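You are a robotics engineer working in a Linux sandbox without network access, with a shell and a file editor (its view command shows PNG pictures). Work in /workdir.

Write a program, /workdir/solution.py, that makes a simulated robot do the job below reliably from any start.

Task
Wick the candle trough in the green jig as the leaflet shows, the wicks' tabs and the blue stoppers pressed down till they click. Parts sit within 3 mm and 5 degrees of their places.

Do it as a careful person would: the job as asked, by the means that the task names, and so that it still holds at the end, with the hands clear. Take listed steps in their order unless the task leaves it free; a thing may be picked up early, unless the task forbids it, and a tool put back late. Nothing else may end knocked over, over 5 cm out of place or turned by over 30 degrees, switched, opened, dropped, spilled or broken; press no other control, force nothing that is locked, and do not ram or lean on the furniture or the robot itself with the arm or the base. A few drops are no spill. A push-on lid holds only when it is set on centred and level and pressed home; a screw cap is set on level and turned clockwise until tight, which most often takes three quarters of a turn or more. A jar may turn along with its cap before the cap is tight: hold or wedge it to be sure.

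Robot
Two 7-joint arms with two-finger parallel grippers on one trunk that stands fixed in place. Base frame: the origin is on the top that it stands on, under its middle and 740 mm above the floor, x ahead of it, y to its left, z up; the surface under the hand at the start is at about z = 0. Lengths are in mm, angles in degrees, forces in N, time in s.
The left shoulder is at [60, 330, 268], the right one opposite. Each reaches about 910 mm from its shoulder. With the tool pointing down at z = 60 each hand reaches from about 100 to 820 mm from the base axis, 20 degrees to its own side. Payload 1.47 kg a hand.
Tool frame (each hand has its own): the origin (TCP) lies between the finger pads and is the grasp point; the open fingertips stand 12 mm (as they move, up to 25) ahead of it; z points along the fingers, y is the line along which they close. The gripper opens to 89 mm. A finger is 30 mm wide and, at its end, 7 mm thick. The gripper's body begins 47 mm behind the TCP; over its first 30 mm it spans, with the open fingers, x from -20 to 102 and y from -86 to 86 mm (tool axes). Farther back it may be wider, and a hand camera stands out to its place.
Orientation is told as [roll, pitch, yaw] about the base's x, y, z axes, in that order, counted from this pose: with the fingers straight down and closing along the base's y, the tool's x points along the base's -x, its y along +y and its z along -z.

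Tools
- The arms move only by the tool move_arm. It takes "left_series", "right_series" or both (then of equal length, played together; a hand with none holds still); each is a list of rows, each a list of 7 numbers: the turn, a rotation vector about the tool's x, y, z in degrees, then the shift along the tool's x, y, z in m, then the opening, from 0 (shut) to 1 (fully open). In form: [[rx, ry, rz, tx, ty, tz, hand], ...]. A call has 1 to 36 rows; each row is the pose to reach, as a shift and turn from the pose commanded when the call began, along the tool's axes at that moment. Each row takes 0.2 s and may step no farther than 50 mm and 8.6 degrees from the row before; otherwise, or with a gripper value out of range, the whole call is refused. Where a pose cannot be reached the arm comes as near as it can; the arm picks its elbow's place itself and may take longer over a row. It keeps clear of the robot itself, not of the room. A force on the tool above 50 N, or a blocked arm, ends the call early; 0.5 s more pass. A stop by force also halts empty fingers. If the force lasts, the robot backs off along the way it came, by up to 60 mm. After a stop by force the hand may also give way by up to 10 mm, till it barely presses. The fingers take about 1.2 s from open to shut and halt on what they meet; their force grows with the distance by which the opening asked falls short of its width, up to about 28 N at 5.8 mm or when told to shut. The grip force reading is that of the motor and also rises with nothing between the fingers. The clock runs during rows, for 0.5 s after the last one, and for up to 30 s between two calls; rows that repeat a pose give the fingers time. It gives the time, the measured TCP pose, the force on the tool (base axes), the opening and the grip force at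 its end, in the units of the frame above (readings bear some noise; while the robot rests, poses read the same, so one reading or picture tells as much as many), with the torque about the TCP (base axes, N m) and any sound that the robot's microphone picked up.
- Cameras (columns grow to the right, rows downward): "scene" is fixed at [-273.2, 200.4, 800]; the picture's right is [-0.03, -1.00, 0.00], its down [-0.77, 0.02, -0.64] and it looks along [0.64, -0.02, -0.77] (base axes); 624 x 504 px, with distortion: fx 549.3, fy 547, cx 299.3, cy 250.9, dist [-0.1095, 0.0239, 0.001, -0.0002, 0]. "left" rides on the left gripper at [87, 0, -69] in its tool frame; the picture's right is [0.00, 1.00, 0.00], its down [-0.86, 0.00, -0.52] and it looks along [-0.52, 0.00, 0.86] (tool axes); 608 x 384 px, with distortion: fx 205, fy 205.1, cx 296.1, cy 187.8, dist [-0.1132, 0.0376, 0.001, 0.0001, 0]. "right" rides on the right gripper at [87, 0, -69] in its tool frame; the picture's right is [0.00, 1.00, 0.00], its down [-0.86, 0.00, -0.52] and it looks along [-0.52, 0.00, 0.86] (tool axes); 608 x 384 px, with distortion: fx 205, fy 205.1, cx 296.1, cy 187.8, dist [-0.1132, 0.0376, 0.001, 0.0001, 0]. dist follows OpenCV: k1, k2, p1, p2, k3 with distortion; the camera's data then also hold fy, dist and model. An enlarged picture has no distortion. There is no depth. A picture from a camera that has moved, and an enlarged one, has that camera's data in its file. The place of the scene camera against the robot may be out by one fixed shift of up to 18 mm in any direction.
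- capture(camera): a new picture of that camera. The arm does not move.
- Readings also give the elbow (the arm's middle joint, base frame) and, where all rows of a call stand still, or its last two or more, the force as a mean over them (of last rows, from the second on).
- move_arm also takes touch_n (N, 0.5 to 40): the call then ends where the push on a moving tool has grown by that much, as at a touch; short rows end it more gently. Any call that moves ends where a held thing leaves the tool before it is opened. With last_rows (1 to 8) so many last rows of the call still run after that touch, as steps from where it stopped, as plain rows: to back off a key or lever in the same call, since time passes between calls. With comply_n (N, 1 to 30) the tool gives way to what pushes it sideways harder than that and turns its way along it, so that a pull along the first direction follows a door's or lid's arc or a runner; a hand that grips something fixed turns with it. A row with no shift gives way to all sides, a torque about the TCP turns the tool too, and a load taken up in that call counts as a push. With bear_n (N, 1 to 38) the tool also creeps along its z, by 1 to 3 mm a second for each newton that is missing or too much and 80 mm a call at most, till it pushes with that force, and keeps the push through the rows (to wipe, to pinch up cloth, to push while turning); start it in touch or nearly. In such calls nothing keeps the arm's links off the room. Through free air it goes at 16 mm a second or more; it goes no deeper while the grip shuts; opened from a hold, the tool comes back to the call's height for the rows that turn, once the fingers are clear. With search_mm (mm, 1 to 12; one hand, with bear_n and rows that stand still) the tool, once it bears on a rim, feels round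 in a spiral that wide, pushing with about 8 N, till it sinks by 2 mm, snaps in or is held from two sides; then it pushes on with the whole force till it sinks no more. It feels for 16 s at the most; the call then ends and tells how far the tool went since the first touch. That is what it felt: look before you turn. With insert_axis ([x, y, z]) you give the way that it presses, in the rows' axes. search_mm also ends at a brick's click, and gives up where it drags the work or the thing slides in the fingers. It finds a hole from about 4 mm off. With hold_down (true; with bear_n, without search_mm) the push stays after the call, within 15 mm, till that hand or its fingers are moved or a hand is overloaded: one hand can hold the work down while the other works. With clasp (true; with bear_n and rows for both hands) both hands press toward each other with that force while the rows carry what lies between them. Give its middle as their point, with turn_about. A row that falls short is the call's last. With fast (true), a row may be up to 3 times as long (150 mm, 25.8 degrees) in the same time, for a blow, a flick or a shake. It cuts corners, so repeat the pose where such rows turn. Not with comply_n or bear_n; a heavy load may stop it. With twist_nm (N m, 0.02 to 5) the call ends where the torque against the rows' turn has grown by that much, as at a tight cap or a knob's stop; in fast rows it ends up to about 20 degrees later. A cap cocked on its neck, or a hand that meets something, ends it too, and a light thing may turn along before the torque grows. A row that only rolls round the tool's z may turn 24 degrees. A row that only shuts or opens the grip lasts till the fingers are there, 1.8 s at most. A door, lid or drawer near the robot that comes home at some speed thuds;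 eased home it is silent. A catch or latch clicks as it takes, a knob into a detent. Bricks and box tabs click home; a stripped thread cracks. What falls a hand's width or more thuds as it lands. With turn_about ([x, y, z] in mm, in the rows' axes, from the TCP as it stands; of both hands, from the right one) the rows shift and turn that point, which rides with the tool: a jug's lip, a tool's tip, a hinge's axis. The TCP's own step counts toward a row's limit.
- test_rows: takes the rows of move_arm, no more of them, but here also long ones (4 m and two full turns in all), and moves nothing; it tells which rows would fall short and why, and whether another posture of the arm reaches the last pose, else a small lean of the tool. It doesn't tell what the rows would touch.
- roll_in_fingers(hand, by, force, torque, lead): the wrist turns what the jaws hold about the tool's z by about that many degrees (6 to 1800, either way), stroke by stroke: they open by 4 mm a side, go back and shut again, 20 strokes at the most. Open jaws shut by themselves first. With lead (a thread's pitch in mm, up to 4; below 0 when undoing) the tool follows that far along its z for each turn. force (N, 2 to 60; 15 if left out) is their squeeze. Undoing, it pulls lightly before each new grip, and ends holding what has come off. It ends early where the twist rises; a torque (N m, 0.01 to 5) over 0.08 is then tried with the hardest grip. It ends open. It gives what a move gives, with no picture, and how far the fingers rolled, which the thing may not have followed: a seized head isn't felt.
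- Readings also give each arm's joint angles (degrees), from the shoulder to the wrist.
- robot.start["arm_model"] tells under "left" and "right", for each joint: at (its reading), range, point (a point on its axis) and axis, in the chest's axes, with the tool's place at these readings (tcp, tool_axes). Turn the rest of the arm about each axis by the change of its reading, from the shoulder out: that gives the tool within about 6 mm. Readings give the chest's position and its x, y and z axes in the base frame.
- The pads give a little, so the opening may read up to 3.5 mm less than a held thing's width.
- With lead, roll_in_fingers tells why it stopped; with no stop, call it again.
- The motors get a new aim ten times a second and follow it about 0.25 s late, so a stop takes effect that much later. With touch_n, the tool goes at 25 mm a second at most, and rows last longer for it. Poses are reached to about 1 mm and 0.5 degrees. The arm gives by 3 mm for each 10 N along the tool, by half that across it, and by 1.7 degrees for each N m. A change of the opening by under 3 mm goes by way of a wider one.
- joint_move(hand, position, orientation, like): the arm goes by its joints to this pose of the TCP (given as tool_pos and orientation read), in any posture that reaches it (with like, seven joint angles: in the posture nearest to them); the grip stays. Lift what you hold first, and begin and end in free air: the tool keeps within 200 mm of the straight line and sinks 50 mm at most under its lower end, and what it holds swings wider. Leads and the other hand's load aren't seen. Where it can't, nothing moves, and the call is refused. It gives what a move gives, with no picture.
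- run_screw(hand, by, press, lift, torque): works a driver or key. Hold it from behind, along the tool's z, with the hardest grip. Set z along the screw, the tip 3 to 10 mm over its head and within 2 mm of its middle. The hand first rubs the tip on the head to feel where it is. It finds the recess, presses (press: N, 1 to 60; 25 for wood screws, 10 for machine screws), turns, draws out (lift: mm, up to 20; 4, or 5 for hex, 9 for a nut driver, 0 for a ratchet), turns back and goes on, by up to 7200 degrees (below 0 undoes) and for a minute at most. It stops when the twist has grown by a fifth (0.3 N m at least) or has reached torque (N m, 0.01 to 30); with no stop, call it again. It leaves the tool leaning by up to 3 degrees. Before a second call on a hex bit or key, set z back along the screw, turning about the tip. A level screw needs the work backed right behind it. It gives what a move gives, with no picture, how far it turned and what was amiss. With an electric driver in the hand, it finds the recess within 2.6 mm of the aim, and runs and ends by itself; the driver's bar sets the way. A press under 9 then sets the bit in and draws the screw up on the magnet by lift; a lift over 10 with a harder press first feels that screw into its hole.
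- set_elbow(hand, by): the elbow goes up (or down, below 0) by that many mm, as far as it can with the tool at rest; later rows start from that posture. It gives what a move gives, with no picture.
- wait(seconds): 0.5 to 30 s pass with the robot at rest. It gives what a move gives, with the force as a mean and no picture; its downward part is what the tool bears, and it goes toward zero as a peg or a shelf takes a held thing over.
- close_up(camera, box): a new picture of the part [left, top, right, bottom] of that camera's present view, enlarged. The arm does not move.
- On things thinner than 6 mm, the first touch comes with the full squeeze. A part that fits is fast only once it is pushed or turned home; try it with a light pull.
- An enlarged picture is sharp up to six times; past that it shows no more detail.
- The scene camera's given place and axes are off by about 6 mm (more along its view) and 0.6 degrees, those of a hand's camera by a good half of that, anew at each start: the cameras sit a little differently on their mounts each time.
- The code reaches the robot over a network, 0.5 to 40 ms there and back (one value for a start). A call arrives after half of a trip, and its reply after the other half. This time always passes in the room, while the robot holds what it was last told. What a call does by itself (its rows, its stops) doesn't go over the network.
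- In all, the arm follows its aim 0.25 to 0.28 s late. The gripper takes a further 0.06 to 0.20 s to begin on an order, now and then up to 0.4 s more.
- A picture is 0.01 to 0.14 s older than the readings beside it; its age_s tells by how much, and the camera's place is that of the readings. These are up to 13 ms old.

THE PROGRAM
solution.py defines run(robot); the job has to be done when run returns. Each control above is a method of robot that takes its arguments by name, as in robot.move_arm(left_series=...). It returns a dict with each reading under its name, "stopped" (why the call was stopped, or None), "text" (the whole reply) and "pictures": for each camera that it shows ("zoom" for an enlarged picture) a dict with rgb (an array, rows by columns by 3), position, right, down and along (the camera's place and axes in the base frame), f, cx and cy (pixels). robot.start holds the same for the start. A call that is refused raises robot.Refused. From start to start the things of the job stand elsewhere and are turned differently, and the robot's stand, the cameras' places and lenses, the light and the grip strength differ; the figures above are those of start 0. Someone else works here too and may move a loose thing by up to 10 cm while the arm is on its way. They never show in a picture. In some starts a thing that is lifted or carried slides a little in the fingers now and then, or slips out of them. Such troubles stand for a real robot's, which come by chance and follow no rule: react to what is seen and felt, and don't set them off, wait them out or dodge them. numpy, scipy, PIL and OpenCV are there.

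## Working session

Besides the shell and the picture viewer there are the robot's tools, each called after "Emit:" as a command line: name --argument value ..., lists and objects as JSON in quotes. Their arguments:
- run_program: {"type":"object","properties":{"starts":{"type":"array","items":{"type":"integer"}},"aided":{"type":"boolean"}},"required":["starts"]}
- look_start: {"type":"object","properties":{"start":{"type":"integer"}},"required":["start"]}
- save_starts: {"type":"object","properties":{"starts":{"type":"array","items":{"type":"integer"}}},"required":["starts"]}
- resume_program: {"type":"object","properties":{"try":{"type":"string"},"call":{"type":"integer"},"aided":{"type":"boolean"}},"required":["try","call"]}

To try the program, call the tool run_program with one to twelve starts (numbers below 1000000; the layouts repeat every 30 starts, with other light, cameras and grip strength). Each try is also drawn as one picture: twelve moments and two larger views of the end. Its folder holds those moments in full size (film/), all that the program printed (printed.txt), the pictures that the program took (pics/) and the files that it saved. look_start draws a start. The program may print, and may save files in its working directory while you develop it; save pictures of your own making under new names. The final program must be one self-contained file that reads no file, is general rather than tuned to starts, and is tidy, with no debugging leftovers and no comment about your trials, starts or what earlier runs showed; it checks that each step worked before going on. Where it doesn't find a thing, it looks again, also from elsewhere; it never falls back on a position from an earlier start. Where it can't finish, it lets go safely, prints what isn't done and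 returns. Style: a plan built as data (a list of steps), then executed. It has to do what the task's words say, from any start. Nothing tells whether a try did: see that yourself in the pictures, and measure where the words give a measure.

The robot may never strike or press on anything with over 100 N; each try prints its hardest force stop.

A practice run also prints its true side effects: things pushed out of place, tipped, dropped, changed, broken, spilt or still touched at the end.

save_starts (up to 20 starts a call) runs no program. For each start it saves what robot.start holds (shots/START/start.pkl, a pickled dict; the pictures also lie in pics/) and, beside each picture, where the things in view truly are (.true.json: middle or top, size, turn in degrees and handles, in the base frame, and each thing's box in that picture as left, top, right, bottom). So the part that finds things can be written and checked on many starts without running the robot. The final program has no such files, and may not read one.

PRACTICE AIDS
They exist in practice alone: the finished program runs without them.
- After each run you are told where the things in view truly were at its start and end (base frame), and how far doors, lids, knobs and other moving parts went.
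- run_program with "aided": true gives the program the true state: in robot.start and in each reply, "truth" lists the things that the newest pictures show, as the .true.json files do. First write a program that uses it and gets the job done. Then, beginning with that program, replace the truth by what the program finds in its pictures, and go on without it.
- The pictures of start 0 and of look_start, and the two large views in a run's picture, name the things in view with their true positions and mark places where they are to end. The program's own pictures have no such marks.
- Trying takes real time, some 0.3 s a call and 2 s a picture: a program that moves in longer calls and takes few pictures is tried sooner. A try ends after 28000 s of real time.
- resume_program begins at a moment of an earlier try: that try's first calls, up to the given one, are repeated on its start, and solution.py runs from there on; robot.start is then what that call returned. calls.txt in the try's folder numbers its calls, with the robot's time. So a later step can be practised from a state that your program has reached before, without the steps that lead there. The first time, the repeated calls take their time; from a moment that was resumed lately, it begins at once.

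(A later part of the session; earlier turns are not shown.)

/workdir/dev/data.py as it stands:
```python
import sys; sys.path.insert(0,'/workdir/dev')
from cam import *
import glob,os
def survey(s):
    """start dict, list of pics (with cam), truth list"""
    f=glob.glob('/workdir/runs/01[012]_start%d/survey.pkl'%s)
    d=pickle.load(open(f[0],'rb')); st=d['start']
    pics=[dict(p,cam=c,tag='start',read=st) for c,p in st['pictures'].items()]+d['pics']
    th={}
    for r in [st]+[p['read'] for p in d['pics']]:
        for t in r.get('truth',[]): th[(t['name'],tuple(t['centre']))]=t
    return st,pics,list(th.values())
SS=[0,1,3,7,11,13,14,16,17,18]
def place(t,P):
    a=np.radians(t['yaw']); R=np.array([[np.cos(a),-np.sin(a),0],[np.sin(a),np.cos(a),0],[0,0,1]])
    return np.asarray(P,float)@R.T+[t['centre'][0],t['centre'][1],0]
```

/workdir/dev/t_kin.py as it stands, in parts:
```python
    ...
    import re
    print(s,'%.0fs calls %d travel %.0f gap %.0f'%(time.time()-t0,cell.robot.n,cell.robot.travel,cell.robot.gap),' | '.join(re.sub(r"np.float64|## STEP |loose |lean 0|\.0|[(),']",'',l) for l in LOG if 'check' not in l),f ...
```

Emit:
run_program --starts '[27,57,87,140,141,142,143,144,145,146,147,148]' --aided true

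```text
start 27: the program ran to its end; ended at 753 s after 561 calls; force stops 0; side effects: none; picture: runs/045_start27/film.png
truly, at the start (base frame, mm): candle trough middle [562.0, 342.0, 23.0], turned -149.0 degrees; centring bar middle [388.0, 494.0, 16.0], turned -132.0 degrees; trough wick middle [203.0, -25.0, 51.0], turned -151.0 degrees; wick stopper middle [104.0, 227.0, 18.0], turned -119.0 degrees; trough wick middle [163.0, -47.0, 51.0], turned -151.0 degrees; wick stopper middle [81.0, 188.0, 18.0], turned -119.0 degrees; trough wick middle [124.0, -69.0, 51.0], turned -151.0 degrees; wick stopper middle [57.0, 150.0, 18.0], turned -119.0 degrees; leaflet middle [624.0, 67.0, 133.0], turned -140.0 degrees; bar rest middle [378.0, 503.0, 6.0], turned -132.0 degrees; stopper holder middle [81.0, 188.0, 7.0], turned -121.0 degrees; wick holder middle [163.0, -47.0, 7.0], turned -151.0 degrees
truly, at the end (base frame, mm): candle trough middle [328.0, 203.0, 35.0], turned -135.0 degrees; centring bar middle [327.0, 203.0, 62.0], turned -135.0 degrees; trough wick middle [289.0, 164.0, 62.0], turned -3.0 degrees; wick stopper middle [289.0, 164.0, 70.0], turned -93.0 degrees; trough wick middle [328.0, 203.0, 62.0], turned -105.0 degrees; wick stopper middle [327.0, 203.0, 70.0], turned -131.0 degrees; trough wick middle [366.0, 242.0, 62.0], turned -105.0 degrees; wick stopper middle [366.0, 242.0, 70.0], turned 165.0 degrees; wick holder middle [162.0, -47.0, 7.0], turned -152.0 degrees; stopper holder middle [81.0, 187.0, 7.0], turned -120.0 degrees; leaflet middle [624.0, 67.0, 133.0], turned -140.0 degrees; bar rest middle [378.0, 503.0, 6.0], turned -132.0 degrees
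the wick left the fingers; trying again
the wick left the fingers; trying again
The trough is wicked.
real time 679

start 57: the program ran to its end; ended at 552 s after 416 calls; force stops 0; side effects: none; picture: runs/045_start57/film.png
truly, at the start (base frame, mm): candle trough middle [562.0, 342.0, 23.0], turned -149.0 degrees; centring bar middle [387.0, 494.0, 16.0], turned -132.0 degrees; trough wick middle [203.0, -25.0, 51.0], turned -151.0 degrees; wick stopper middle [104.0, 227.0, 18.0], turned -119.0 degrees; trough wick middle [163.0, -47.0, 51.0], turned -151.0 degrees; wick stopper middle [81.0, 188.0, 18.0], turned -119.0 degrees; trough wick middle [124.0, -69.0, 51.0], turned -151.0 degrees; wick stopper middle [57.0, 150.0, 18.0], turned -119.0 degrees; leaflet middle [624.0, 67.0, 133.0], turned -140.0 degrees; wick holder middle [163.0, -47.0, 7.0], turned -151.0 degrees; bar rest middle [378.0, 503.0, 6.0], turned -132.0 degrees
truly, at the end (base frame, mm): candle trough middle [327.0, 203.0, 35.0], turned -135.0 degrees; centring bar middle [327.0, 203.0, 62.0], turned -135.0 degrees; trough wick middle [288.0, 164.0, 62.0], turned -135.0 degrees; wick stopper middle [288.0, 164.0, 70.0], turned -129.0 degrees; trough wick middle [327.0, 203.0, 62.0], turned -105.0 degrees; wick stopper middle [327.0, 203.0, 70.0], turned -162.0 degrees; trough wick middle [366.0, 242.0, 62.0], turned -106.0 degrees; wick stopper middle [366.0, 242.0, 70.0], turned -179.0 degrees; stopper holder middle [80.0, 187.0, 7.0], turned -121.0 degrees; leaflet middle [624.0, 67.0, 133.0], turned -140.0 degrees; wick holder middle [163.0, -47.0, 7.0], turned -152.0 degrees; bar rest middle [378.0, 503.0, 6.0], turned -132.0 degrees
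The trough is wicked.
real time 424

start 87: the program ran to its end; ended at 544 s after 406 calls; force stops 0; side effects: none; picture: runs/045_start87/film.png
truly, at the start (base frame, mm): candle trough middle [562.0, 342.0, 23.0], turned -149.0 degrees; centring bar middle [388.0, 494.0, 16.0], turned -132.0 degrees; trough wick middle [203.0, -25.0, 51.0], turned -151.0 degrees; wick stopper middle [104.0, 227.0, 18.0], turned -119.0 degrees; trough wick middle [163.0, -47.0, 51.0], turned -151.0 degrees; wick stopper middle [81.0, 188.0, 18.0], turned -119.0 degrees; wick stopper middle [57.0, 150.0, 18.0], turned -119.0 degrees; leaflet middle [624.0, 67.0, 133.0], turned -140.0 degrees; bar rest middle [378.0, 503.0, 6.0], turned -132.0 degrees; wick holder middle [163.0, -47.0, 7.0], turned -151.0 degrees
truly, at the end (base frame, mm): candle trough middle [328.0, 203.0, 35.0], turned -135.0 degrees; centring bar middle [328.0, 203.0, 62.0], turned -135.0 degrees; trough wick middle [289.0, 164.0, 62.0], turned -135.0 degrees; wick stopper middle [289.0, 164.0, 70.0], turned -109.0 degrees; trough wick middle [328.0, 203.0, 62.0], turned -105.0 degrees; wick stopper middle [328.0, 203.0, 70.0], turned -156.0 degrees; trough wick middle [367.0, 242.0, 62.0], turned -105.0 degrees; wick stopper middle [367.0, 242.0, 70.0], turned -143.0 degrees; stopper holder middle [81.0, 187.0, 7.0], turned -121.0 degrees; leaflet middle [624.0, 67.0, 133.0], turned -140.0 degrees; wick holder middle [163.0, -47.0, 7.0], turned -151.0 degrees; bar rest middle [378.0, 503.0, 6.0], turned -132.0 degrees
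The trough is wicked.
real time 420

start 140: the program ran to its end; ended at 453 s after 344 calls; force stops 0; side effects: none; picture: runs/045_start140/film.png
truly, at the start (base frame, mm): candle trough middle [555.0, 376.0, 23.0], turned -123.0 degrees; centring bar middle [468.0, 482.0, 16.0], turned -167.0 degrees; trough wick middle [223.0, 44.0, 51.0], turned -124.0 degrees; wick stopper middle [156.0, 151.0, 18.0], turned -137.0 degrees; trough wick middle [198.0, 7.0, 51.0], turned -124.0 degrees; wick stopper middle [123.0, 121.0, 18.0], turned -137.0 degrees; trough wick middle [173.0, -31.0, 51.0], turned -124.0 degrees; wick stopper middle [89.0, 92.0, 18.0], turned -137.0 degrees; leaflet middle [454.0, -29.0, 133.0], turned -131.0 degrees; bar rest middle [465.0, 494.0, 6.0], turned -167.0 degrees; wick holder middle [198.0, 7.0, 7.0], turned -124.0 degrees
truly, at the end (base frame, mm): candle trough middle [328.0, 203.0, 35.0], turned -135.0 degrees; centring bar middle [328.0, 203.0, 62.0], turned -135.0 degrees; trough wick middle [289.0, 164.0, 62.0], turned -105.0 degrees; wick stopper middle [289.0, 164.0, 70.0], turned -83.0 degrees; trough wick middle [328.0, 203.0, 62.0], turned -75.0 degrees; wick stopper middle [328.0, 203.0, 70.0], turned -115.0 degrees; trough wick middle [367.0, 242.0, 62.0], turned -75.0 degrees; wick stopper middle [367.0, 242.0, 70.0], turned -69.0 degrees; leaflet middle [454.0, -29.0, 133.0], turned -131.0 degrees; stopper holder middle [122.0, 122.0, 7.0], turned -139.0 degrees; wick holder middle [198.0, 7.0, 7.0], turned -123.0 degrees; bar rest middle [465.0, 494.0, 6.0], turned -167.0 degrees
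The trough is wicked.
real time 367

start 141: the program ran to its end; ended at 505 s after 378 calls; force stops 0; side effects: none; picture: runs/045_start141/film.png
truly, at the start (base frame, mm): candle trough middle [617.0, 379.0, 23.0], turned -124.0 degrees; centring bar middle [369.0, 479.0, 16.0], turned -106.0 degrees; trough wick middle [322.0, 16.0, 51.0], turned -130.0 degrees; wick stopper middle [126.0, 193.0, 18.0], turned -103.0 degrees; trough wick middle [293.0, -19.0, 51.0], turned -130.0 degrees; wick stopper middle [115.0, 150.0, 18.0], turned -103.0 degrees; trough wick middle [264.0, -53.0, 51.0], turned -130.0 degrees; wick stopper middle [103.0, 106.0, 18.0], turned -103.0 degrees; leaflet middle [481.0, -82.0, 133.0], turned -131.0 degrees; bar rest middle [356.0, 482.0, 6.0], turned -106.0 degrees; wick holder middle [293.0, -19.0, 7.0], turned -130.0 degrees; stopper holder middle [115.0, 150.0, 7.0], turned -105.0 degrees
truly, at the end (base frame, mm): candle trough middle [328.0, 203.0, 35.0], turned -135.0 degrees; centring bar middle [328.0, 203.0, 62.0], turned -135.0 degrees; trough wick middle [289.0, 164.0, 62.0], turned -105.0 degrees; wick stopper middle [289.0, 164.0, 70.0], turned -16.0 degrees; trough wick middle [328.0, 203.0, 62.0], turned -105.0 degrees; wick stopper middle [328.0, 203.0, 70.0], turned -79.0 degrees; trough wick middle [367.0, 242.0, 62.0], turned -75.0 degrees; wick stopper middle [367.0, 242.0, 70.0], turned -34.0 degrees; stopper holder middle [115.0, 151.0, 7.0], turned -104.0 degrees; wick holder middle [293.0, -18.0, 7.0], turned -130.0 degrees; bar rest middle [356.0, 482.0, 6.0], turned -106.0 degrees; leaflet middle [481.0, -82.0, 133.0], turned -131.0 degrees
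The trough is wicked.
real time 421

start 142: the program ran to its end; ended at 632 s after 473 calls; force stops 0; side effects: none; picture: runs/045_start142/film.png
truly, at the start (base frame, mm): candle trough middle [547.0, 394.0, 23.0], turned -136.0 degrees; centring bar middle [327.0, 427.0, 16.0], turned -171.0 degrees; trough wick middle [182.0, 38.0, 51.0], turned -129.0 degrees; wick stopper middle [104.0, 197.0, 18.0], turned -103.0 degrees; trough wick middle [154.0, 3.0, 51.0], turned -129.0 degrees; wick stopper middle [92.0, 154.0, 18.0], turned -103.0 degrees; trough wick middle [125.0, -32.0, 51.0], turned -129.0 degrees; wick stopper middle [80.0, 111.0, 18.0], turned -103.0 degrees; leaflet middle [452.0, -1.0, 133.0], turned -152.0 degrees; bar rest middle [325.0, 440.0, 6.0], turned -171.0 degrees; wick holder middle [154.0, 3.0, 7.0], turned -129.0 degrees
truly, at the end (base frame, mm): candle trough middle [327.0, 203.0, 35.0], turned -135.0 degrees; centring bar middle [327.0, 203.0, 62.0], turned -135.0 degrees; trough wick middle [288.0, 164.0, 62.0], turned -75.0 degrees; wick stopper middle [288.0, 164.0, 70.0], turned -163.0 degrees; trough wick middle [327.0, 203.0, 62.0], turned -81.0 degrees; wick stopper middle [327.0, 203.0, 70.0], turned -153.0 degrees; trough wick middle [366.0, 241.0, 62.0], turned -143.0 degrees; wick stopper middle [366.0, 242.0, 70.0], turned -127.0 degrees; leaflet middle [452.0, -1.0, 133.0], turned -152.0 degrees; stopper holder middle [92.0, 154.0, 7.0], turned -106.0 degrees; wick holder middle [153.0, 4.0, 7.0], turned -129.0 degrees; bar rest middle [325.0, 440.0, 6.0], turned -171.0 degrees
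the wick left the fingers; trying again
the wick left the fingers; trying again
The trough is wicked.
real time 516

start 143: the program ran to its end; ended at 463 s after 343 calls; force stops 0; side effects: none; picture: runs/045_start143/film.png
truly, at the start (base frame, mm): candle trough middle [558.0, 416.0, 23.0], turned -139.0 degrees; centring bar middle [381.0, 508.0, 16.0], turned -165.0 degrees; trough wick middle [320.0, 2.0, 51.0], turned -158.0 degrees; wick stopper middle [154.0, 188.0, 18.0], turned -113.0 degrees; trough wick middle [279.0, -15.0, 51.0], turned -158.0 degrees; wick stopper middle [135.0, 147.0, 18.0], turned -113.0 degrees; trough wick middle [237.0, -32.0, 51.0], turned -158.0 degrees; wick stopper middle [115.0, 106.0, 18.0], turned -113.0 degrees; leaflet middle [578.0, 18.0, 133.0], turned -138.0 degrees; bar rest middle [378.0, 521.0, 6.0], turned -165.0 degrees; wick holder middle [279.0, -15.0, 7.0], turned -158.0 degrees
truly, at the end (base frame, mm): candle trough middle [328.0, 203.0, 35.0], turned -135.0 degrees; centring bar middle [328.0, 203.0, 62.0], turned -135.0 degrees; trough wick middle [289.0, 164.0, 62.0], turned -135.0 degrees; wick stopper middle [289.0, 164.0, 70.0], turned -127.0 degrees; trough wick middle [328.0, 203.0, 62.0], turned -135.0 degrees; wick stopper middle [328.0, 203.0, 70.0], turned -74.0 degrees; trough wick middle [367.0, 242.0, 62.0], turned -105.0 degrees; wick stopper middle [367.0, 242.0, 70.0], turned -67.0 degrees; stopper holder middle [135.0, 147.0, 7.0], turned -115.0 degrees; wick holder middle [278.0, -15.0, 7.0], turned -158.0 degrees; leaflet middle [578.0, 18.0, 133.0], turned -138.0 degrees; bar rest middle [378.0, 521.0, 6.0], turned -165.0 degrees
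The trough is wicked.
real time 374

start 144: the program ran to its end; ended at 456 s after 349 calls; force stops 0; side effects: none; picture: runs/045_start144/film.png
truly, at the start (base frame, mm): candle trough middle [622.0, 346.0, 23.0], turned -119.0 degrees; centring bar middle [428.0, 460.0, 16.0], turned -164.0 degrees; trough wick middle [223.0, -49.0, 51.0], turned -100.0 degrees; wick stopper middle [185.0, 27.0, 18.0], turned -134.0 degrees; trough wick middle [215.0, -93.0, 51.0], turned -100.0 degrees; wick stopper middle [153.0, -4.0, 18.0], turned -134.0 degrees; trough wick middle [207.0, -138.0, 51.0], turned -100.0 degrees; wick stopper middle [120.0, -35.0, 18.0], turned -134.0 degrees; wick holder middle [215.0, -93.0, 7.0], turned -100.0 degrees; leaflet middle [603.0, 60.0, 133.0], turned -137.0 degrees; stopper holder middle [153.0, -4.0, 7.0], turned -136.0 degrees
truly, at the end (base frame, mm): candle trough middle [328.0, 203.0, 35.0], turned -135.0 degrees; centring bar middle [327.0, 204.0, 62.0], turned -135.0 degrees; trough wick middle [289.0, 164.0, 62.0], turned -75.0 degrees; wick stopper middle [289.0, 165.0, 70.0], turned -114.0 degrees; trough wick middle [328.0, 203.0, 62.0], turned -45.0 degrees; wick stopper middle [327.0, 204.0, 70.0], turned -101.0 degrees; trough wick middle [366.0, 242.0, 62.0], turned -45.0 degrees; wick stopper middle [366.0, 243.0, 70.0], turned -75.0 degrees; leaflet middle [603.0, 60.0, 133.0], turned -137.0 degrees; bar rest middle [425.0, 472.0, 6.0], turned -164.0 degrees; stopper holder middle [153.0, -4.0, 7.0], turned -136.0 degrees; wick holder middle [215.0, -93.0, 7.0], turned -100.0 degrees
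The trough is wicked.
real time 368

start 145: the program ran to its end; ended at 582 s after 418 calls; force stops 0; side effects: none; picture: runs/045_start145/film.png
truly, at the start (base frame, mm): candle trough middle [611.0, 382.0, 23.0], turned -114.0 degrees; centring bar middle [383.0, 464.0, 16.0], turned -127.0 degrees; trough wick middle [230.0, 35.0, 51.0], turned -132.0 degrees; wick stopper middle [66.0, 169.0, 18.0], turned -161.0 degrees; trough wick middle [200.0, 2.0, 51.0], turned -132.0 degrees; trough wick middle [169.0, -31.0, 51.0], turned -132.0 degrees; leaflet middle [616.0, 63.0, 133.0], turned -135.0 degrees; bar rest middle [373.0, 471.0, 6.0], turned -127.0 degrees; wick holder middle [200.0, 2.0, 7.0], turned -132.0 degrees
truly, at the end (base frame, mm): candle trough middle [327.0, 203.0, 35.0], turned -135.0 degrees; centring bar middle [327.0, 203.0, 62.0], turned -135.0 degrees; trough wick middle [327.0, 203.0, 62.0], turned -135.0 degrees; wick stopper middle [288.0, 164.0, 70.0], turned 178.0 degrees; trough wick middle [366.0, 241.0, 62.0], turned -135.0 degrees; wick stopper middle [327.0, 203.0, 70.0], turned -164.0 degrees; trough wick middle [288.0, 164.0, 62.0], turned 95.0 degrees; wick stopper middle [366.0, 242.0, 70.0], turned -42.0 degrees; wick holder middle [199.0, 1.0, 7.0], turned -133.0 degrees; leaflet middle [616.0, 63.0, 133.0], turned -135.0 degrees; bar rest middle [373.0, 471.0, 6.0], turned -127.0 degrees; stopper holder middle [23.0, 156.0, 7.0], turned -163.0 degrees
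the wick left the fingers; trying again
The trough is wicked.
real time 447

start 146: the program ran to its end; ended at 493 s after 362 calls; force stops 0; side effects: none; picture: runs/045_start146/film.png
truly, at the start (base frame, mm): candle trough middle [557.0, 322.0, 23.0], turned -142.0 degrees; centring bar middle [335.0, 479.0, 16.0], turned -123.0 degrees; trough wick middle [241.0, 54.0, 51.0], turned -158.0 degrees; wick stopper middle [165.0, 179.0, 18.0], turned -155.0 degrees; trough wick middle [200.0, 37.0, 51.0], turned -158.0 degrees; wick stopper middle [124.0, 162.0, 18.0], turned -155.0 degrees; trough wick middle [158.0, 20.0, 51.0], turned -158.0 degrees; wick stopper middle [82.0, 144.0, 18.0], turned -155.0 degrees; leaflet middle [533.0, 57.0, 133.0], turned -134.0 degrees; bar rest middle [324.0, 486.0, 6.0], turned -123.0 degrees; wick holder middle [200.0, 37.0, 7.0], turned -158.0 degrees
truly, at the end (base frame, mm): candle trough middle [328.0, 203.0, 35.0], turned -135.0 degrees; centring bar middle [327.0, 203.0, 62.0], turned -135.0 degrees; trough wick middle [289.0, 164.0, 62.0], turned -135.0 degrees; wick stopper middle [289.0, 164.0, 70.0], turned -162.0 degrees; trough wick middle [328.0, 203.0, 62.0], turned -135.0 degrees; wick stopper middle [327.0, 203.0, 70.0], turned -165.0 degrees; trough wick middle [366.0, 242.0, 62.0], turned -105.0 degrees; wick stopper middle [366.0, 242.0, 70.0], turned -173.0 degrees; leaflet middle [533.0, 57.0, 133.0], turned -134.0 degrees; wick holder middle [199.0, 37.0, 7.0], turned -158.0 degrees; stopper holder middle [124.0, 161.0, 7.0], turned -156.0 degrees; bar rest middle [324.0, 486.0, 6.0], turned -123.0 degrees
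The trough is wicked.
real time 401

start 147: the program ran to its end; ended at 768 s after 577 calls; force stops 0; side effects: none; picture: runs/045_start147/film.png
truly, at the start (base frame, mm): candle trough middle [562.0, 342.0, 23.0], turned -149.0 degrees; centring bar middle [387.0, 494.0, 16.0], turned -132.0 degrees; trough wick middle [203.0, -25.0, 51.0], turned -151.0 degrees; wick stopper middle [104.0, 227.0, 18.0], turned -119.0 degrees; trough wick middle [163.0, -47.0, 51.0], turned -151.0 degrees; wick stopper middle [81.0, 188.0, 18.0], turned -119.0 degrees; trough wick middle [124.0, -69.0, 51.0], turned -151.0 degrees; wick stopper middle [57.0, 150.0, 18.0], turned -119.0 degrees; leaflet middle [624.0, 67.0, 133.0], turned -140.0 degrees; wick holder middle [163.0, -47.0, 7.0], turned -151.0 degrees; stopper holder middle [81.0, 188.0, 7.0], turned -121.0 degrees
truly, at the end (base frame, mm): candle trough middle [327.0, 202.0, 35.0], turned -135.0 degrees; centring bar middle [327.0, 202.0, 62.0], turned -135.0 degrees; trough wick middle [288.0, 163.0, 62.0], turned -143.0 degrees; wick stopper middle [288.0, 164.0, 70.0], turned -159.0 degrees; trough wick middle [327.0, 202.0, 62.0], turned -148.0 degrees; wick stopper middle [327.0, 202.0, 70.0], turned -134.0 degrees; trough wick middle [366.0, 241.0, 62.0], turned -105.0 degrees; wick stopper middle [366.0, 241.0, 70.0], turned -162.0 degrees; stopper holder middle [81.0, 189.0, 7.0], turned -121.0 degrees; leaflet middle [624.0, 67.0, 133.0], turned -140.0 degrees; wick holder middle [162.0, -48.0, 7.0], turned -151.0 degrees; bar rest middle [378.0, 503.0, 6.0], turned -132.0 degrees
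the wick left the fingers; trying again
the wick left the fingers; trying again
the wick left the fingers; trying again
the stopper left the fingers; trying again
The trough is wicked.
real time 667

start 148: the program ran to its end; ended at 515 s after 393 calls; force stops 0; side effects: none; picture: runs/045_start148/film.png
truly, at the start (base frame, mm): candle trough middle [563.0, 387.0, 23.0], turned -118.0 degrees; centring bar middle [460.0, 517.0, 16.0], turned -148.0 degrees; trough wick middle [227.0, 49.0, 51.0], turned -119.0 degrees; wick stopper middle [87.0, 164.0, 18.0], turned -122.0 degrees; trough wick middle [206.0, 10.0, 51.0], turned -119.0 degrees; wick stopper middle [62.0, 127.0, 18.0], turned -122.0 degrees; trough wick middle [184.0, -30.0, 51.0], turned -119.0 degrees; wick stopper middle [36.0, 90.0, 18.0], turned -122.0 degrees; leaflet middle [509.0, 49.0, 133.0], turned -130.0 degrees; bar rest middle [453.0, 528.0, 6.0], turned -148.0 degrees; wick holder middle [206.0, 10.0, 7.0], turned -119.0 degrees
truly, at the end (base frame, mm): candle trough middle [328.0, 204.0, 35.0], turned -135.0 degrees; centring bar middle [328.0, 203.0, 62.0], turned -135.0 degrees; trough wick middle [289.0, 165.0, 62.0], turned -105.0 degrees; wick stopper middle [289.0, 164.0, 70.0], turned -139.0 degrees; trough wick middle [328.0, 204.0, 62.0], turned -75.0 degrees; wick stopper middle [328.0, 203.0, 70.0], turned -164.0 degrees; trough wick middle [367.0, 242.0, 62.0], turned -75.0 degrees; wick stopper middle [367.0, 242.0, 70.0], turned 147.0 degrees; leaflet middle [509.0, 49.0, 133.0], turned -130.0 degrees; wick holder middle [205.0, 11.0, 7.0], turned -119.0 degrees; stopper holder middle [61.0, 126.0, 7.0], turned -124.0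 degrees; bar rest middle [453.0, 528.0, 6.0], turned -148.0 degrees
The trough is wicked.
real time 407
```

```bash
cd /workdir; ls runs/044_start27/pics | head -400 | grep png | tr '\n' ' '; awk '$2>270 && $2<720' runs/044_start27/calls.txt | awk '{printf "%s:%s:%s ", $1,int($2),substr($4,1,2)}'; cat mont.py
```

```text
000_left.png 000_right.png 000_scene.png 003_left.png 006_right.png 009_left.png 012_right.png 021_left.png 024_left.png 028_left.png 033_left.png 036_left.png 040_left.png 046_zoom.png 050_left.png 053_left.png 058_left.png 064_left.png 072_left.png 102_left.png 106_left.png 113_zoom.png 116_left.png 120_left.png 129_zoom.png 146_zoom.png 150_zoom.png 153_zoom.png 161_zoom.png 187_zoom.png 190_zoom.png 193_zoom.png 200_zoom.png 215_left.png 219_left.png 222_left.png 226_left.png 232_left.png 245_left.png 249_left.png 257_right.png 261_right.png 266_right.png 269_zoom.png 273_right.png 276_right.png 281_zoom.png 284_zoom.png 288_zoom.png 295_zoom.png 335_zoom.png 338_zoom.png 341_zoom.png 349_right.png 353_zoom.png 356_zoom.png 360_zoom.png 363_zoom.png 369_zoom.png 372_zoom.png 375_zoom.png 385_zoom.png 388_zoom.png 391_zoom.png 398_zoom.png 412_zoom.png 429_zoom.png 465_zoom.png 468_left.png 471_left.png 475_zoom.png 478_left.png 481_left.png 485_left.png 489_left.png 492_zoom.png 495_zoom.png 498_zoom.png 502_zoom.png 509_zoom.png 513_left.png 517_zoom.png 521_zoom.png 524_zoom.png 528_zoom.png 533_zoom.png 537_zoom.png 542_zoom.png 545_zoom.png 549_zoom.png 557_left.png 560_zoom.png 563_zoom.png 566_zoom.png 570_zoom.png 577_zoom.png 583_left.png 586_zoom.png 590_zoom.png 593_zoom.png 597_zoom.png 601_zoom.png 605_zoom.png 611_zoom.png 614_zoom.png 618_zoom.png 625_left.png 628_zoom.png 631_zoom.png 634_zoom.png 638_zoom.png 645_zoom.png 651_left.png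 654_zoom.png 658_zoom.png 661_zoom.png 665_zoom.png 669_zoom.png 673_zoom.png 679_zoom.png 682_zoom.png 686_zoom.png 693_left.png 696_zoom.png 699_zoom.png 702_zoom.png 706_zoom.png 713_zoom.png 719_left.png 722_zoom.png 726_zoom.png 729_zoom.png 733_zoom.png 737_zoom.png 741_zoom.png 747_zoom.png 750_zoom.png 754_zoom.png 761_left.png 764_zoom.png 767_zoom.png 770_zoom.png 774_zoom.png 781_zoom.png 788_left.png 791_zoom.png 795_zoom.png 798_zoom.png 802_zoom.png 806_zoom.png 810_zoom.png 815_zoom.png 819_zoom.png 823_zoom.png 830_left.png 833_zoom.png 836_zoom.png 839_zoom.png 843_zoom.png 849_zoom.png 855_left.png 859_zoom.png 863_zoom.png 866_zoom.png 870_zoom.png 874_zoom.png 878_zoom.png 203:271:mo 204:272:mo 205:273:mo 206:273:mo 207:275:mo 208:282:mo 209:283:jo 210:284:wa 211:284:ca 212:287:jo 213:288:wa 214:288:ca 215:291:jo 216:293:jo 217:295:jo 218:295:mo 219:297:jo 220:299:jo 221:300:wa 222:300:ca 223:302:jo 224:304:wa 225:304:ca 226:306:jo 227:309:jo 228:311:jo 229:313:wa 230:313:ca 231:314:jo 232:316:wa 233:316:cl 234:318:jo 235:320:wa 236:320:ca 237:322:jo 238:323:wa 239:323:ca 240:326:mo 241:328:jo 242:328:te 243:330:wa 244:330:cl 245:333:mo 246:334:wa 247:334:cl 248:336:mo 249:338:wa 250:338:cl 251:339:mo 252:341:mo 253:343:jo 254:346:jo 255:346:te 256:347:wa 257:347:cl 258:349:mo 259:350:mo 260:350:mo 261:351:mo 262:352:mo 263:353:mo 264:354:mo 265:355:mo 266:357:jo 267:357:te 268:358:mo 269:364:mo 270:365:mo 271:365:mo 272:366:mo 273:367:mo 274:368:mo 275:369:mo 276:370:mo 277:377:mo 278:378:jo 279:378:te 280:379:mo 281:382:mo 282:383:mo 283:384:mo 284:384:mo 285:385:mo 286:386:mo 287:387:mo 288:391:mo 289:393:mo 290:395:jo 291:398:jo 292:398:te 293:399:wa 294:399:cl 295:401:mo 296:403:wa 297:403:cl 298:405:mo 299:406:wa 300:407:cl 301:408:mo 302:410:mo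 303:411:jo 304:412:mo 305:414:mo 306:416:jo 307:417:wa 308:417:ca 309:419:jo 310:420:wa 311:420:cl 312:423:jo 313:424:wa 314:424:cl 315:427:jo 316:429:jo 317:430:wa 318:430:cl 319:432:jo 320:434:wa 321:434:cl 322:435:jo 323:438:jo 324:441:jo 325:442:wa 326:442:cl 327:444:jo 328:445:wa 329:445:cl 330:448:jo 331:449:wa 332:449:cl 333:456:jo 334:457:jo 335:459:jo 336:461:mo 337:463:jo 338:464:jo 339:464:te 340:466:wa 341:466:cl 342:468:mo 343:470:wa 344:470:cl 345:472:mo 346:473:wa 347:473:cl 348:475:mo 349:477:mo 350:478:jo 351:480:jo 352:480:te 353:482:wa 354:482:cl 355:485:mo 356:485:mo 357:486:mo 358:487:mo 359:488:mo 360:488:mo 361:489:mo 362:490:mo 363:490:mo 364:491:mo 365:493:mo 366:494:wa 367:494:cl 368:496:mo 369:497:mo 370:498:mo 371:498:mo 372:499:mo 373:500:mo 374:500:mo 375:501:mo 376:502:mo 377:503:mo 378:503:mo 379:504:mo 380:505:mo 381:506:mo 382:507:mo 383:509:wa 384:509:cl 385:511:mo 386:511:mo 387:512:mo 388:513:mo 389:513:mo 390:514:mo 391:515:mo 392:517:mo 393:518:jo 394:518:te 395:520:mo 396:525:mo 397:526:mo 398:527:mo 399:528:mo 400:529:mo 401:530:mo 402:531:mo 403:532:mo 404:533:mo 405:534:mo 406:535:mo 407:536:mo 408:537:mo 409:537:mo 410:538:mo 411:539:mo 412:540:mo 413:547:mo 414:548:mo 415:549:mo 416:551:jo 417:552:wa 418:552:cl 419:554:jo 420:555:wa 421:555:ca 422:558:jo 423:560:wa 424:560:ca 425:562:jo 426:565:jo 427:566:wa 428:566:cl 429:568:jo 430:570:wa 431:570:ca 432:571:jo 433:573:wa 434:573:ca 435:575:jo 436:576:wa 437:576:ca 438:579:jo 439:581:jo 440:582:wa 441:582:ca 442:585:jo 443:587:wa 444:587:cl 445:588:jo 446:590:wa 447:590:cl 448:591:jo 449:593:wa 450:593:cl 451:595:jo 452:597:jo 453:598:wa 454:598:cl 455:610:mo 456:612:mo 457:613:jo 458:615:jo 459:616:wa 460:616:cl 461:619:jo 462:621:jo 463:622:wa 464:623:ca 465:624:jo 466:625:jo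 467:627:wa 468:627:cl 469:628:jo 470:629:jo 471:631:wa 472:631:cl 473:632:jo 474:634:wa 475:634:cl 476:635:jo 477:636:jo 478:638:wa 479:638:cl 480:640:jo 481:642:jo 482:644:wa 483:644:cl 484:646:jo 485:649:jo 486:651:wa 487:651:cl 488:662:mo 489:664:mo 490:665:jo 491:666:wa 492:666:cl 493:668:jo 494:670:wa 495:670:cl 496:671:jo 497:672:jo 498:674:wa 499:674:cl 500:676:jo 501:677:jo 502:679:jo 503:680:jo 504:682:wa 505:682:ca 506:684:jo 507:686:wa 508:686:cl 509:687:jo 510:689:wa 511:689:cl 512:690:jo 513:692:wa 514:692:cl 515:694:jo 516:696:jo 517:697:wa 518:697:cl 519:709:mo 520:711:mo 521:713:jo 522:714:jo 523:716:wa 524:716:cl 525:718:jo import sys
from PIL import Image
def mont(files, out, cols=2, scale=1.0):
    ims=[Image.open(f).convert('RGB') for f in files]
    ims=[i.resize((int(i.width*scale),int(i.height*scale)),Image.LANCZOS) for i in ims]
    w=max(i.width for i in ims); h=max(i.height for i in ims)
    rows=(len(ims)+cols-1)//cols
    M=Image.new('RGB',(w*cols,h*rows))
    for k,i in enumerate(ims): M.paste(i,((k%cols)*w,(k//cols)*h))
    M.save(out)
if __name__=='__main__':
    mont(sys.argv[4:], sys.argv[1], int(sys.argv[2]), float(sys.argv[3]))
```

```bash
cd /workdir; cat > dev/lab.py <<'E'
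import sys
from PIL import Image, ImageDraw
import glob
run, out, cols = sys.argv[1], sys.argv[2], int(sys.argv[3])
files=[glob.glob(f'runs/{run}/pics/{int(n):03d}_*.png')[0] for n in sys.argv[4:]]
w=1500//cols; h=int(w*0.66)
M=Image.new('RGB',(w*cols,h*((len(files)+cols-1)//cols)))
for k,f in enumerate(files):
    i=Image.open(f).convert('RGB'); i.thumbnail((w,h),Image.LANCZOS); ImageDraw.Draw(i).text((3,3),f.split('/')[-1],fill=(255,255,0)); M.paste(i,((k%cols)*w,(k//cols)*h))
M.save(out)
E
python dev/lab.py 044_start27 v/a.png 4 281 284 288 295 335 338 341 349 353 356 360 363 369 372 375 385 388 391 398 412 429 465 468 471
```

```text
(no output)
```

View /workdir/v/a.png

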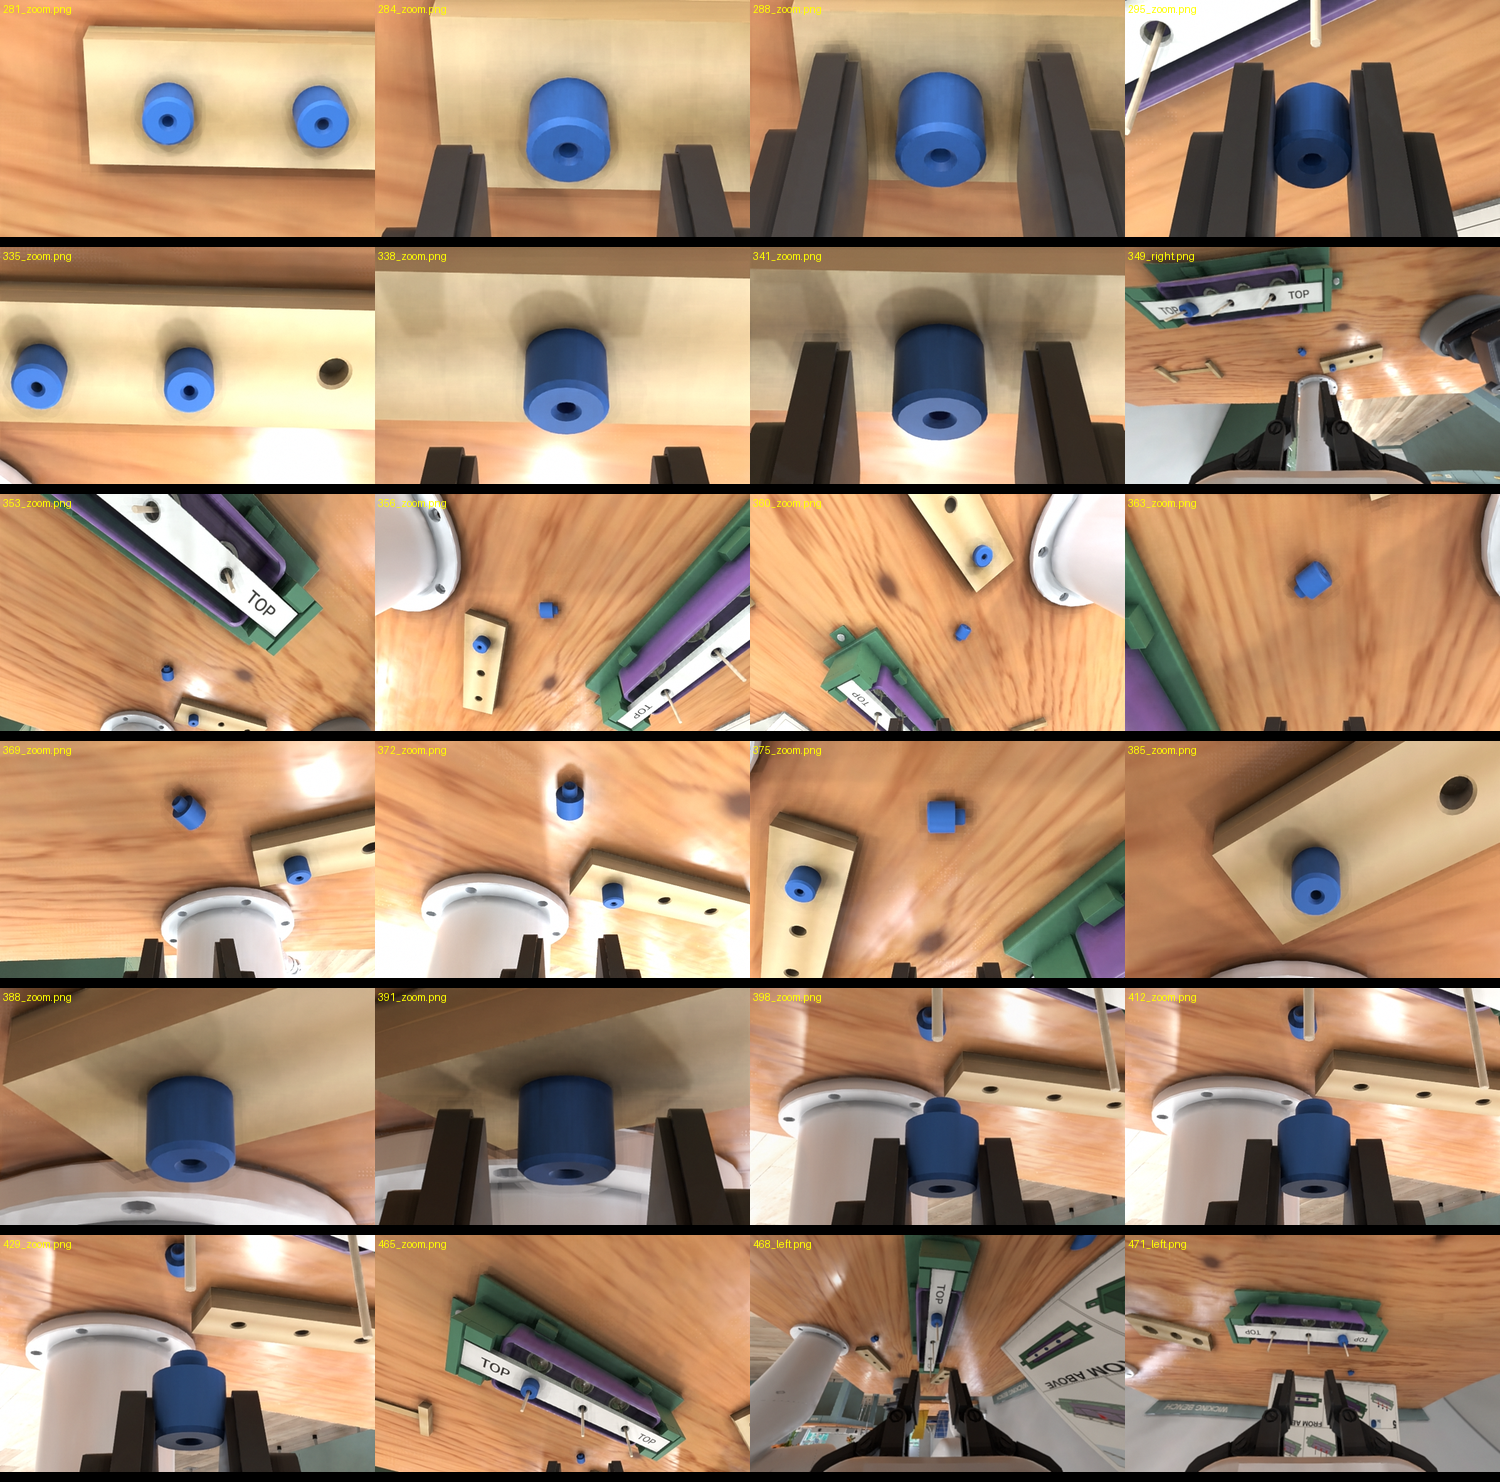

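```bash
cd /workdir; cat dev/t_fallen.py; cat dev/full.py; grep "STEP stopper" runs/045_start27/log.txt runs/045_start57/log.txt runs/045_start87/log.txt runs/045_start147/log.txt | sed 's/np.float64//g'; ls runs/045_start27/s*.pkl
```

```text
"""how often can a wick/stopper that fell near its holder be taken:  seed N name"""
exec(open('/workdir/dev/full.py').read())
def cell_of(s):
    f=[g for k in (s,s+30,s+60,s+90,s+120) for g in glob.glob('/workdir/runs/03?_start%d/s01[0-9].pkl'%k)]
    if not f: return None
    snap=pickle.load(open(sorted(f)[-1],'rb')); cell=_restore(Fake(snap['start']),snap)
    for h in cell.hands: h.joints=h.chain.solve(h.aim[None],h.joints[None],40)[0][0]; h.tool=h.aim
    return cell
def solve(cell,step,thing):
    seats=release_places(step,thing,seat_of(cell,step))
    holds=list(fallen_holds(thing,cell.solids(but=thing)))
    c=choose(cell,thing,holds,[seats]*(thing.name=='stopper')+stopovers(cell,thing),Counter())
    if c: return c[0][0],c
def cases(seed,N,name):
    rng=np.random.default_rng(seed)
    for s in range(20):
        cell=cell_of(s)
        if not cell: continue
        parts=cell.all(name); H=cell.one(name+' holder')
        for k in range(N):
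            thing=parts[rng.integers(3)]; P0=thing.place
            for o in parts: o.state='held'
            for _ in range(200):
                a,b=rng.uniform(0,360,2); r=rng.uniform(15,70)
                if name=='wick':
                    if rng.random()<0.3: P=flat(*P0[:2,3],13,a)@pose(turn=(0,rng.choice([68,80,92]),0)); pts=[(0,0,z) for z in range(25,91,5)]
                    else: P=flat(*P0[:2,3],9.6,b)@flat(r,0,0,a)@pose(turn=(0,95,0)); pts=[(0,0,z) for z in range(0,91,5)]+list(ring(9,0)[::8]*(0,1,1))
                    need=0.5
                else:
                    P=flat(*P0[:2,3],7.5,b)@flat(r,0,0,a)@pose(turn=(0,90,0)); pts=[(0,0,5)]; need=9
                C=moved(P,pts); L=cell.one('leaflet').place
                if distance(cell.solids()[1:]+STAND+cell.walls+[solid(L,(210,96,200))],C).min()>need and (abs(moved(inv(cell.bench),C)[:,:2])<cell.half).all(): break
            thing.place,thing.state=P,'fallen'
            yield s,k,cell,thing
            thing.place=P0
if __name__=='__main__':
    name=sys.argv[3]; step=[st for st in PLAN if st.part==name][0]; res=Counter(); only=sys.argv[4:] 
    for s,k,cell,thing in cases(int(sys.argv[1]),int(sys.argv[2]),name):
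        if only and '%d.%d'%(s,k) not in only: continue
        t0=time.time(); r=solve(cell,step,thing); res[r and r[0]]+=1
        if not r or only:
            C=moved(thing.place,[(0,0,z) for z in (0,45,90)] if name=='wick' else [(0,0,5)])
            print('%d.%d'%(s,k),r and r[0],np.round(C[[0,-1]]).astype(int).tolist(),'stand',distance(STAND,C+60*UP).round(),'large',distance(cell.space(cell.hands[0],True).large[:-1],C+60*UP).round(),'small',distance(cell.solids(but=thing)[1:],C).round(),'%.0fs'%(time.time()-t0),flush=True)
    print(res)
import sys,time,pickle,glob,os
sys.path.insert(0,'/workdir/dev')
import data as _data
exec(''.join(open(f).read() for f in sorted(glob.glob('/workdir/parts/p*.py'))))
np.set_printoptions(suppress=True,precision=2,linewidth=190)
def show(T): return '%s yaw %.2f lean %.2f'%(T[:3,3],yaw_of(T),lean_of(T))
class Fake:
    Refused=KeyError
    def __init__(s,start): s.start=start
_C=pickle.load(open('/workdir/dev/coarse.pkl','rb'))
def mkcell(s):
    st,pics,T=_data.survey(s); B,half,out=_C[s]; get=lambda n:[o[2] for o in out if o[0]==n][0]
    cell=Cell(Fake(st)); cell.bench,cell.half=B,half
    def tr(n,z=0):
        c=[flat(*t['centre'][:2],z,t['yaw']) for t in T if t['name']==n]
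        if c: return c[0]
        if n.endswith('holder'):
            P=np.array([t['centre'][:2] for t in T if t['name']==('trough wick' if n[0]=='w' else 'wick stopper')]); return min([o[2] for o in out if o[0]=='holder'],key=lambda H:norm(H[:2,3]-P.mean(0)))
        return raised(get(n.split()[-1]),z)
    L=tr('leaflet'); L0=get('leaflet')
    if L[:3,1]@L0[:3,1]<0: L=L@flat(yaw=180)
    cell.things=[Thing('leaflet',L),Thing('jig',get('jig')),Thing('trough',tr('candle trough')),Thing('bar',tr('centring bar',12))]
    for name,h in(('wick',6),('stopper',14)):
        H=Thing(name+' holder',tr(name+' holder')); cell.things+=[H]+[Thing(name,H.place@flat(x,0,h),H) for x in SLOTS]
    fw=L[:3,1]; ax=np.argmax(abs(fw@B[:3,:2])); sg=np.sign(fw@B[:3,ax]); n=B[:3,ax]*sg; l=np.cross(UP,n)
    for d,h in((n,half[ax]),(l,half[1-ax])): cell.walls.append(solid(flat(*(B[:3,3]+d*(h+500))[:2],yaw=np.degrees(np.arctan2(d[1],d[0]))),(500,3000,3000)))
    return cell
def cam_of(p):
    M=np.eye(4); M[:3]=np.column_stack([p[k] for k in('right','down','along','position')]); return M
def getview(R,n,fix=None):
    pic,cast,f,parts=pickle.load(open('%s/v%03d.pkl'%(R,n),'rb')); e=Eye(); e.cast=cast; e.fix=f if fix is None else fix
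    return View(dict(pic,rgb=cv2.imdecode(pic['rgb'],1)),e,pic['mount'] if 'mount' in pic else cam_of(pic),parts)
def getfit(R,n):
    d=pickle.load(open('%s/f%03d.pkl'%(R,n),'rb')); d['V']=[getview(R,k,f) for k,f in zip(d['views'],d['fix'])]; return d
def tile(ims,cols,name='a'):
    h=max(i.shape[0] for i in ims); w=max(i.shape[1] for i in ims)
    ims=[np.pad(i,((0,h-i.shape[0]),(0,w-i.shape[1]),(0,0))) for i in ims]; ims+=[ims[0]*0]*(-len(ims)%cols)
    cv2.imwrite('/workdir/v/%s.png'%name,np.vstack([np.hstack(ims[i:i+cols]) for i in range(0,len(ims),cols)]))
def survey_views(s):
    st,pics,T=_data.survey(s); cell=Cell(Fake(st)); V=[]
    for tag in('up','pitch'):
        P={p['cam']:p for p in pics if p['tag']==tag}
        for h in cell.hands:
            h.tool=cam_of(P[h.side])@inv(h.mount); h.joints=h.chain.solve(h.tool[None],h.joints[None],30)[0][0]
        V+=[View(P[h.side],h.eye,cam_of(P[h.side]),h.robot_parts()) for h in cell.hands]
    for h in cell.hands: h.eye.tune(np.vstack([v.rgb for v in V if v.eye is h.eye]))
    for v in V: v.classify()
    return cell,V,T
def draw(view, shape, place, hiding=()):
    im = np.ascontiguousarray(np.clip(view.rgb, 0, 255).astype('u1')[:, :, ::-1])
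    pts, nrm, found, st = find_edges(view, place, shape, view.sight(hiding), 0.6, False)
    if len(pts):
        px = view.project(moved(place, pts))[0]; e = abs(((px - found) * nrm).sum(1))
        for a, s, x in zip(px, st, e): cv2.circle(im, tuple((a * 16).astype(int).tolist()), 10, (0, 255, 0) if s > .2 and x < 1.5 else (0, 0, 255), -1, 16, 4)
    return im
def refit(R,n,**kw):
    d=getfit(R,n); shape=kw.pop('shape',SHAPES[d['name']] if len(d['shape'])==len(SHAPES.get(d['name'],[])) else d['shape'])
    a=dict(play=d['play'],reach=d['reach'],hiding=d['hiding'],pivot=d['pivot']); a.update(kw); t0=time.time()
    P,q=fit(shape,d['guess'],d['V'],**a); ref=inv(d['pivot']) if d['pivot'] is not None else np.eye(4)
    print(n,d['name'],'q%.2f'%q,show(ref@P),'d',(ref@P-ref@d['guess'])[:3,3],'%.1fs'%(time.time()-t0))
    return draw(d['V'][0],shape,P,a['hiding'])
def crop(view,shape,place,centre,half=60,k=4,hiding=()):
    im=np.ascontiguousarray(np.clip(view.rgb*1.3,0,255).astype('u1')[:,:,::-1]); p=view.project(np.array([centre],float))[0][0]
    c=cv2.resize(cv2.getRectSubPix(im,(2*half+1,2*half+1),tuple(map(float,p))),None,fx=k,fy=k,interpolation=cv2.INTER_CUBIC)
    pts,nrm,found,st=find_edges(view,place,shape,view.sight(hiding),0.6,False)
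    if len(pts):
        for a in view.project(moved(place,pts))[0]: cv2.circle(c,tuple((((a-p+half+.5)*k-.5)*16).astype(int).tolist()),14,(0,255,0),-1,16,4)
    return c
def _mk():
    s=open('/workdir/dev/debug.py').read(); i=s.index('def _restore'); j=s.index('_look_round = '); return s[i:j]
exec(_mk())
def lastq(R,n):
    import re
    q={}
    for l in open(R+'/log.txt'):
        m=re.match(r'\s*\d+ (\d+) joint (\w) .* q \[([^\]]*)\]',l)
        if m and int(m[1])<=n: q[m[2]]=np.array(m[3].split(),float)
    return q
def snapcell(R,n):
    snap=pickle.load(open('%s/s%03d.pkl'%(R,n),'rb')); cell=_restore(Fake(snap['start']),snap)
    for h in cell.hands:
        q=lastq(R,n).get(h.side[0],h.joints); h.joints=h.chain.solve(h.aim[None],q[None])[0][0]; h.tool=h.aim; h.width=h.opening
    return cell,snap
runs/045_start27/log.txt: 437 ## STEP stopper loose (0, 'right', (0.0), (0.0), (-10.0), (3.0)) lean 0 n 12 open 27
runs/045_start27/log.txt: 499 ## STEP stopper loose (0, 'right', (-3.0), (0.0), (-10.0), (4.0)) lean 0 n 12 open 27
runs/045_start27/log.txt: 557 ## STEP stopper loose (0, 'left', (-5.0), (0.0), (-9.0), (4.0)) lean 0 n 12 open 27
runs/045_start57/log.txt: 244 ## STEP stopper loose (0, 'right', (0.0), (0.0), (-10.0), (3.0)) lean 0 n 12 open 27
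runs/045_start57/log.txt: 325 ## STEP stopper loose (0, 'right', (-3.0), (0.0), (-10.0), (4.0)) lean 0 n 12 open 27
runs/045_start57/log.txt: 362 ## STEP stopper loose (0, 'left', (-5.0), (0.0), (-9.0), (4.0)) lean 0 n 12 open 27
runs/045_start87/log.txt: 257 ## STEP stopper loose (0, 'right', (0.0), (0.0), (-10.0), (3.0)) lean 0 n 12 open 27
runs/045_start87/log.txt: 329 ## STEP stopper loose (0, 'right', (0.0), (0.0), (-10.0), (3.0)) lean 0 n 12 open 27
runs/045_start87/log.txt: 368 ## STEP stopper loose (0, 'right', (-5.0), (0.0), (-9.0), (4.0)) lean 0 n 12 open 27
runs/045_start147/log.txt: 414 ## STEP stopper loose (0, 'right', (0.0), (0.0), (-10.0), (3.0)) lean 0 n 12 open 27
runs/045_start147/log.txt: 473 ## STEP stopper loose (0, 'right', (0.0), (0.0), (-10.0), (3.0)) lean 0 n 12 open 27
runs/045_start147/log.txt: 530 ## STEP stopper loose (0, 'right', (-3.0), (0.0), (-10.0), (4.0)) lean 0 n 12 open 27
runs/045_start147/log.txt: 599 ## STEP stopper loose (0, 'right', (-5.0), (0.0), (-9.0), (4.0)) lean 0 n 12 open 27
runs/045_start27/s010.pkl
runs/045_start27/s099.pkl
runs/045_start27/s135.pkl
runs/045_start27/s162.pkl
runs/045_start27/s177.pkl
runs/045_start27/s241.pkl
runs/045_start27/s320.pkl
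runs/045_start27/s363.pkl
runs/045_start27/s424.pkl
runs/045_start27/s468.pkl
```

```bash
cd /workdir; python dev/lab.py 044_start27 v/a.png 4 475 478 481 485 489 492 495 498 502 509 513 517 521 524 528 533 537 542 545 549
```

```text
(no output)
```

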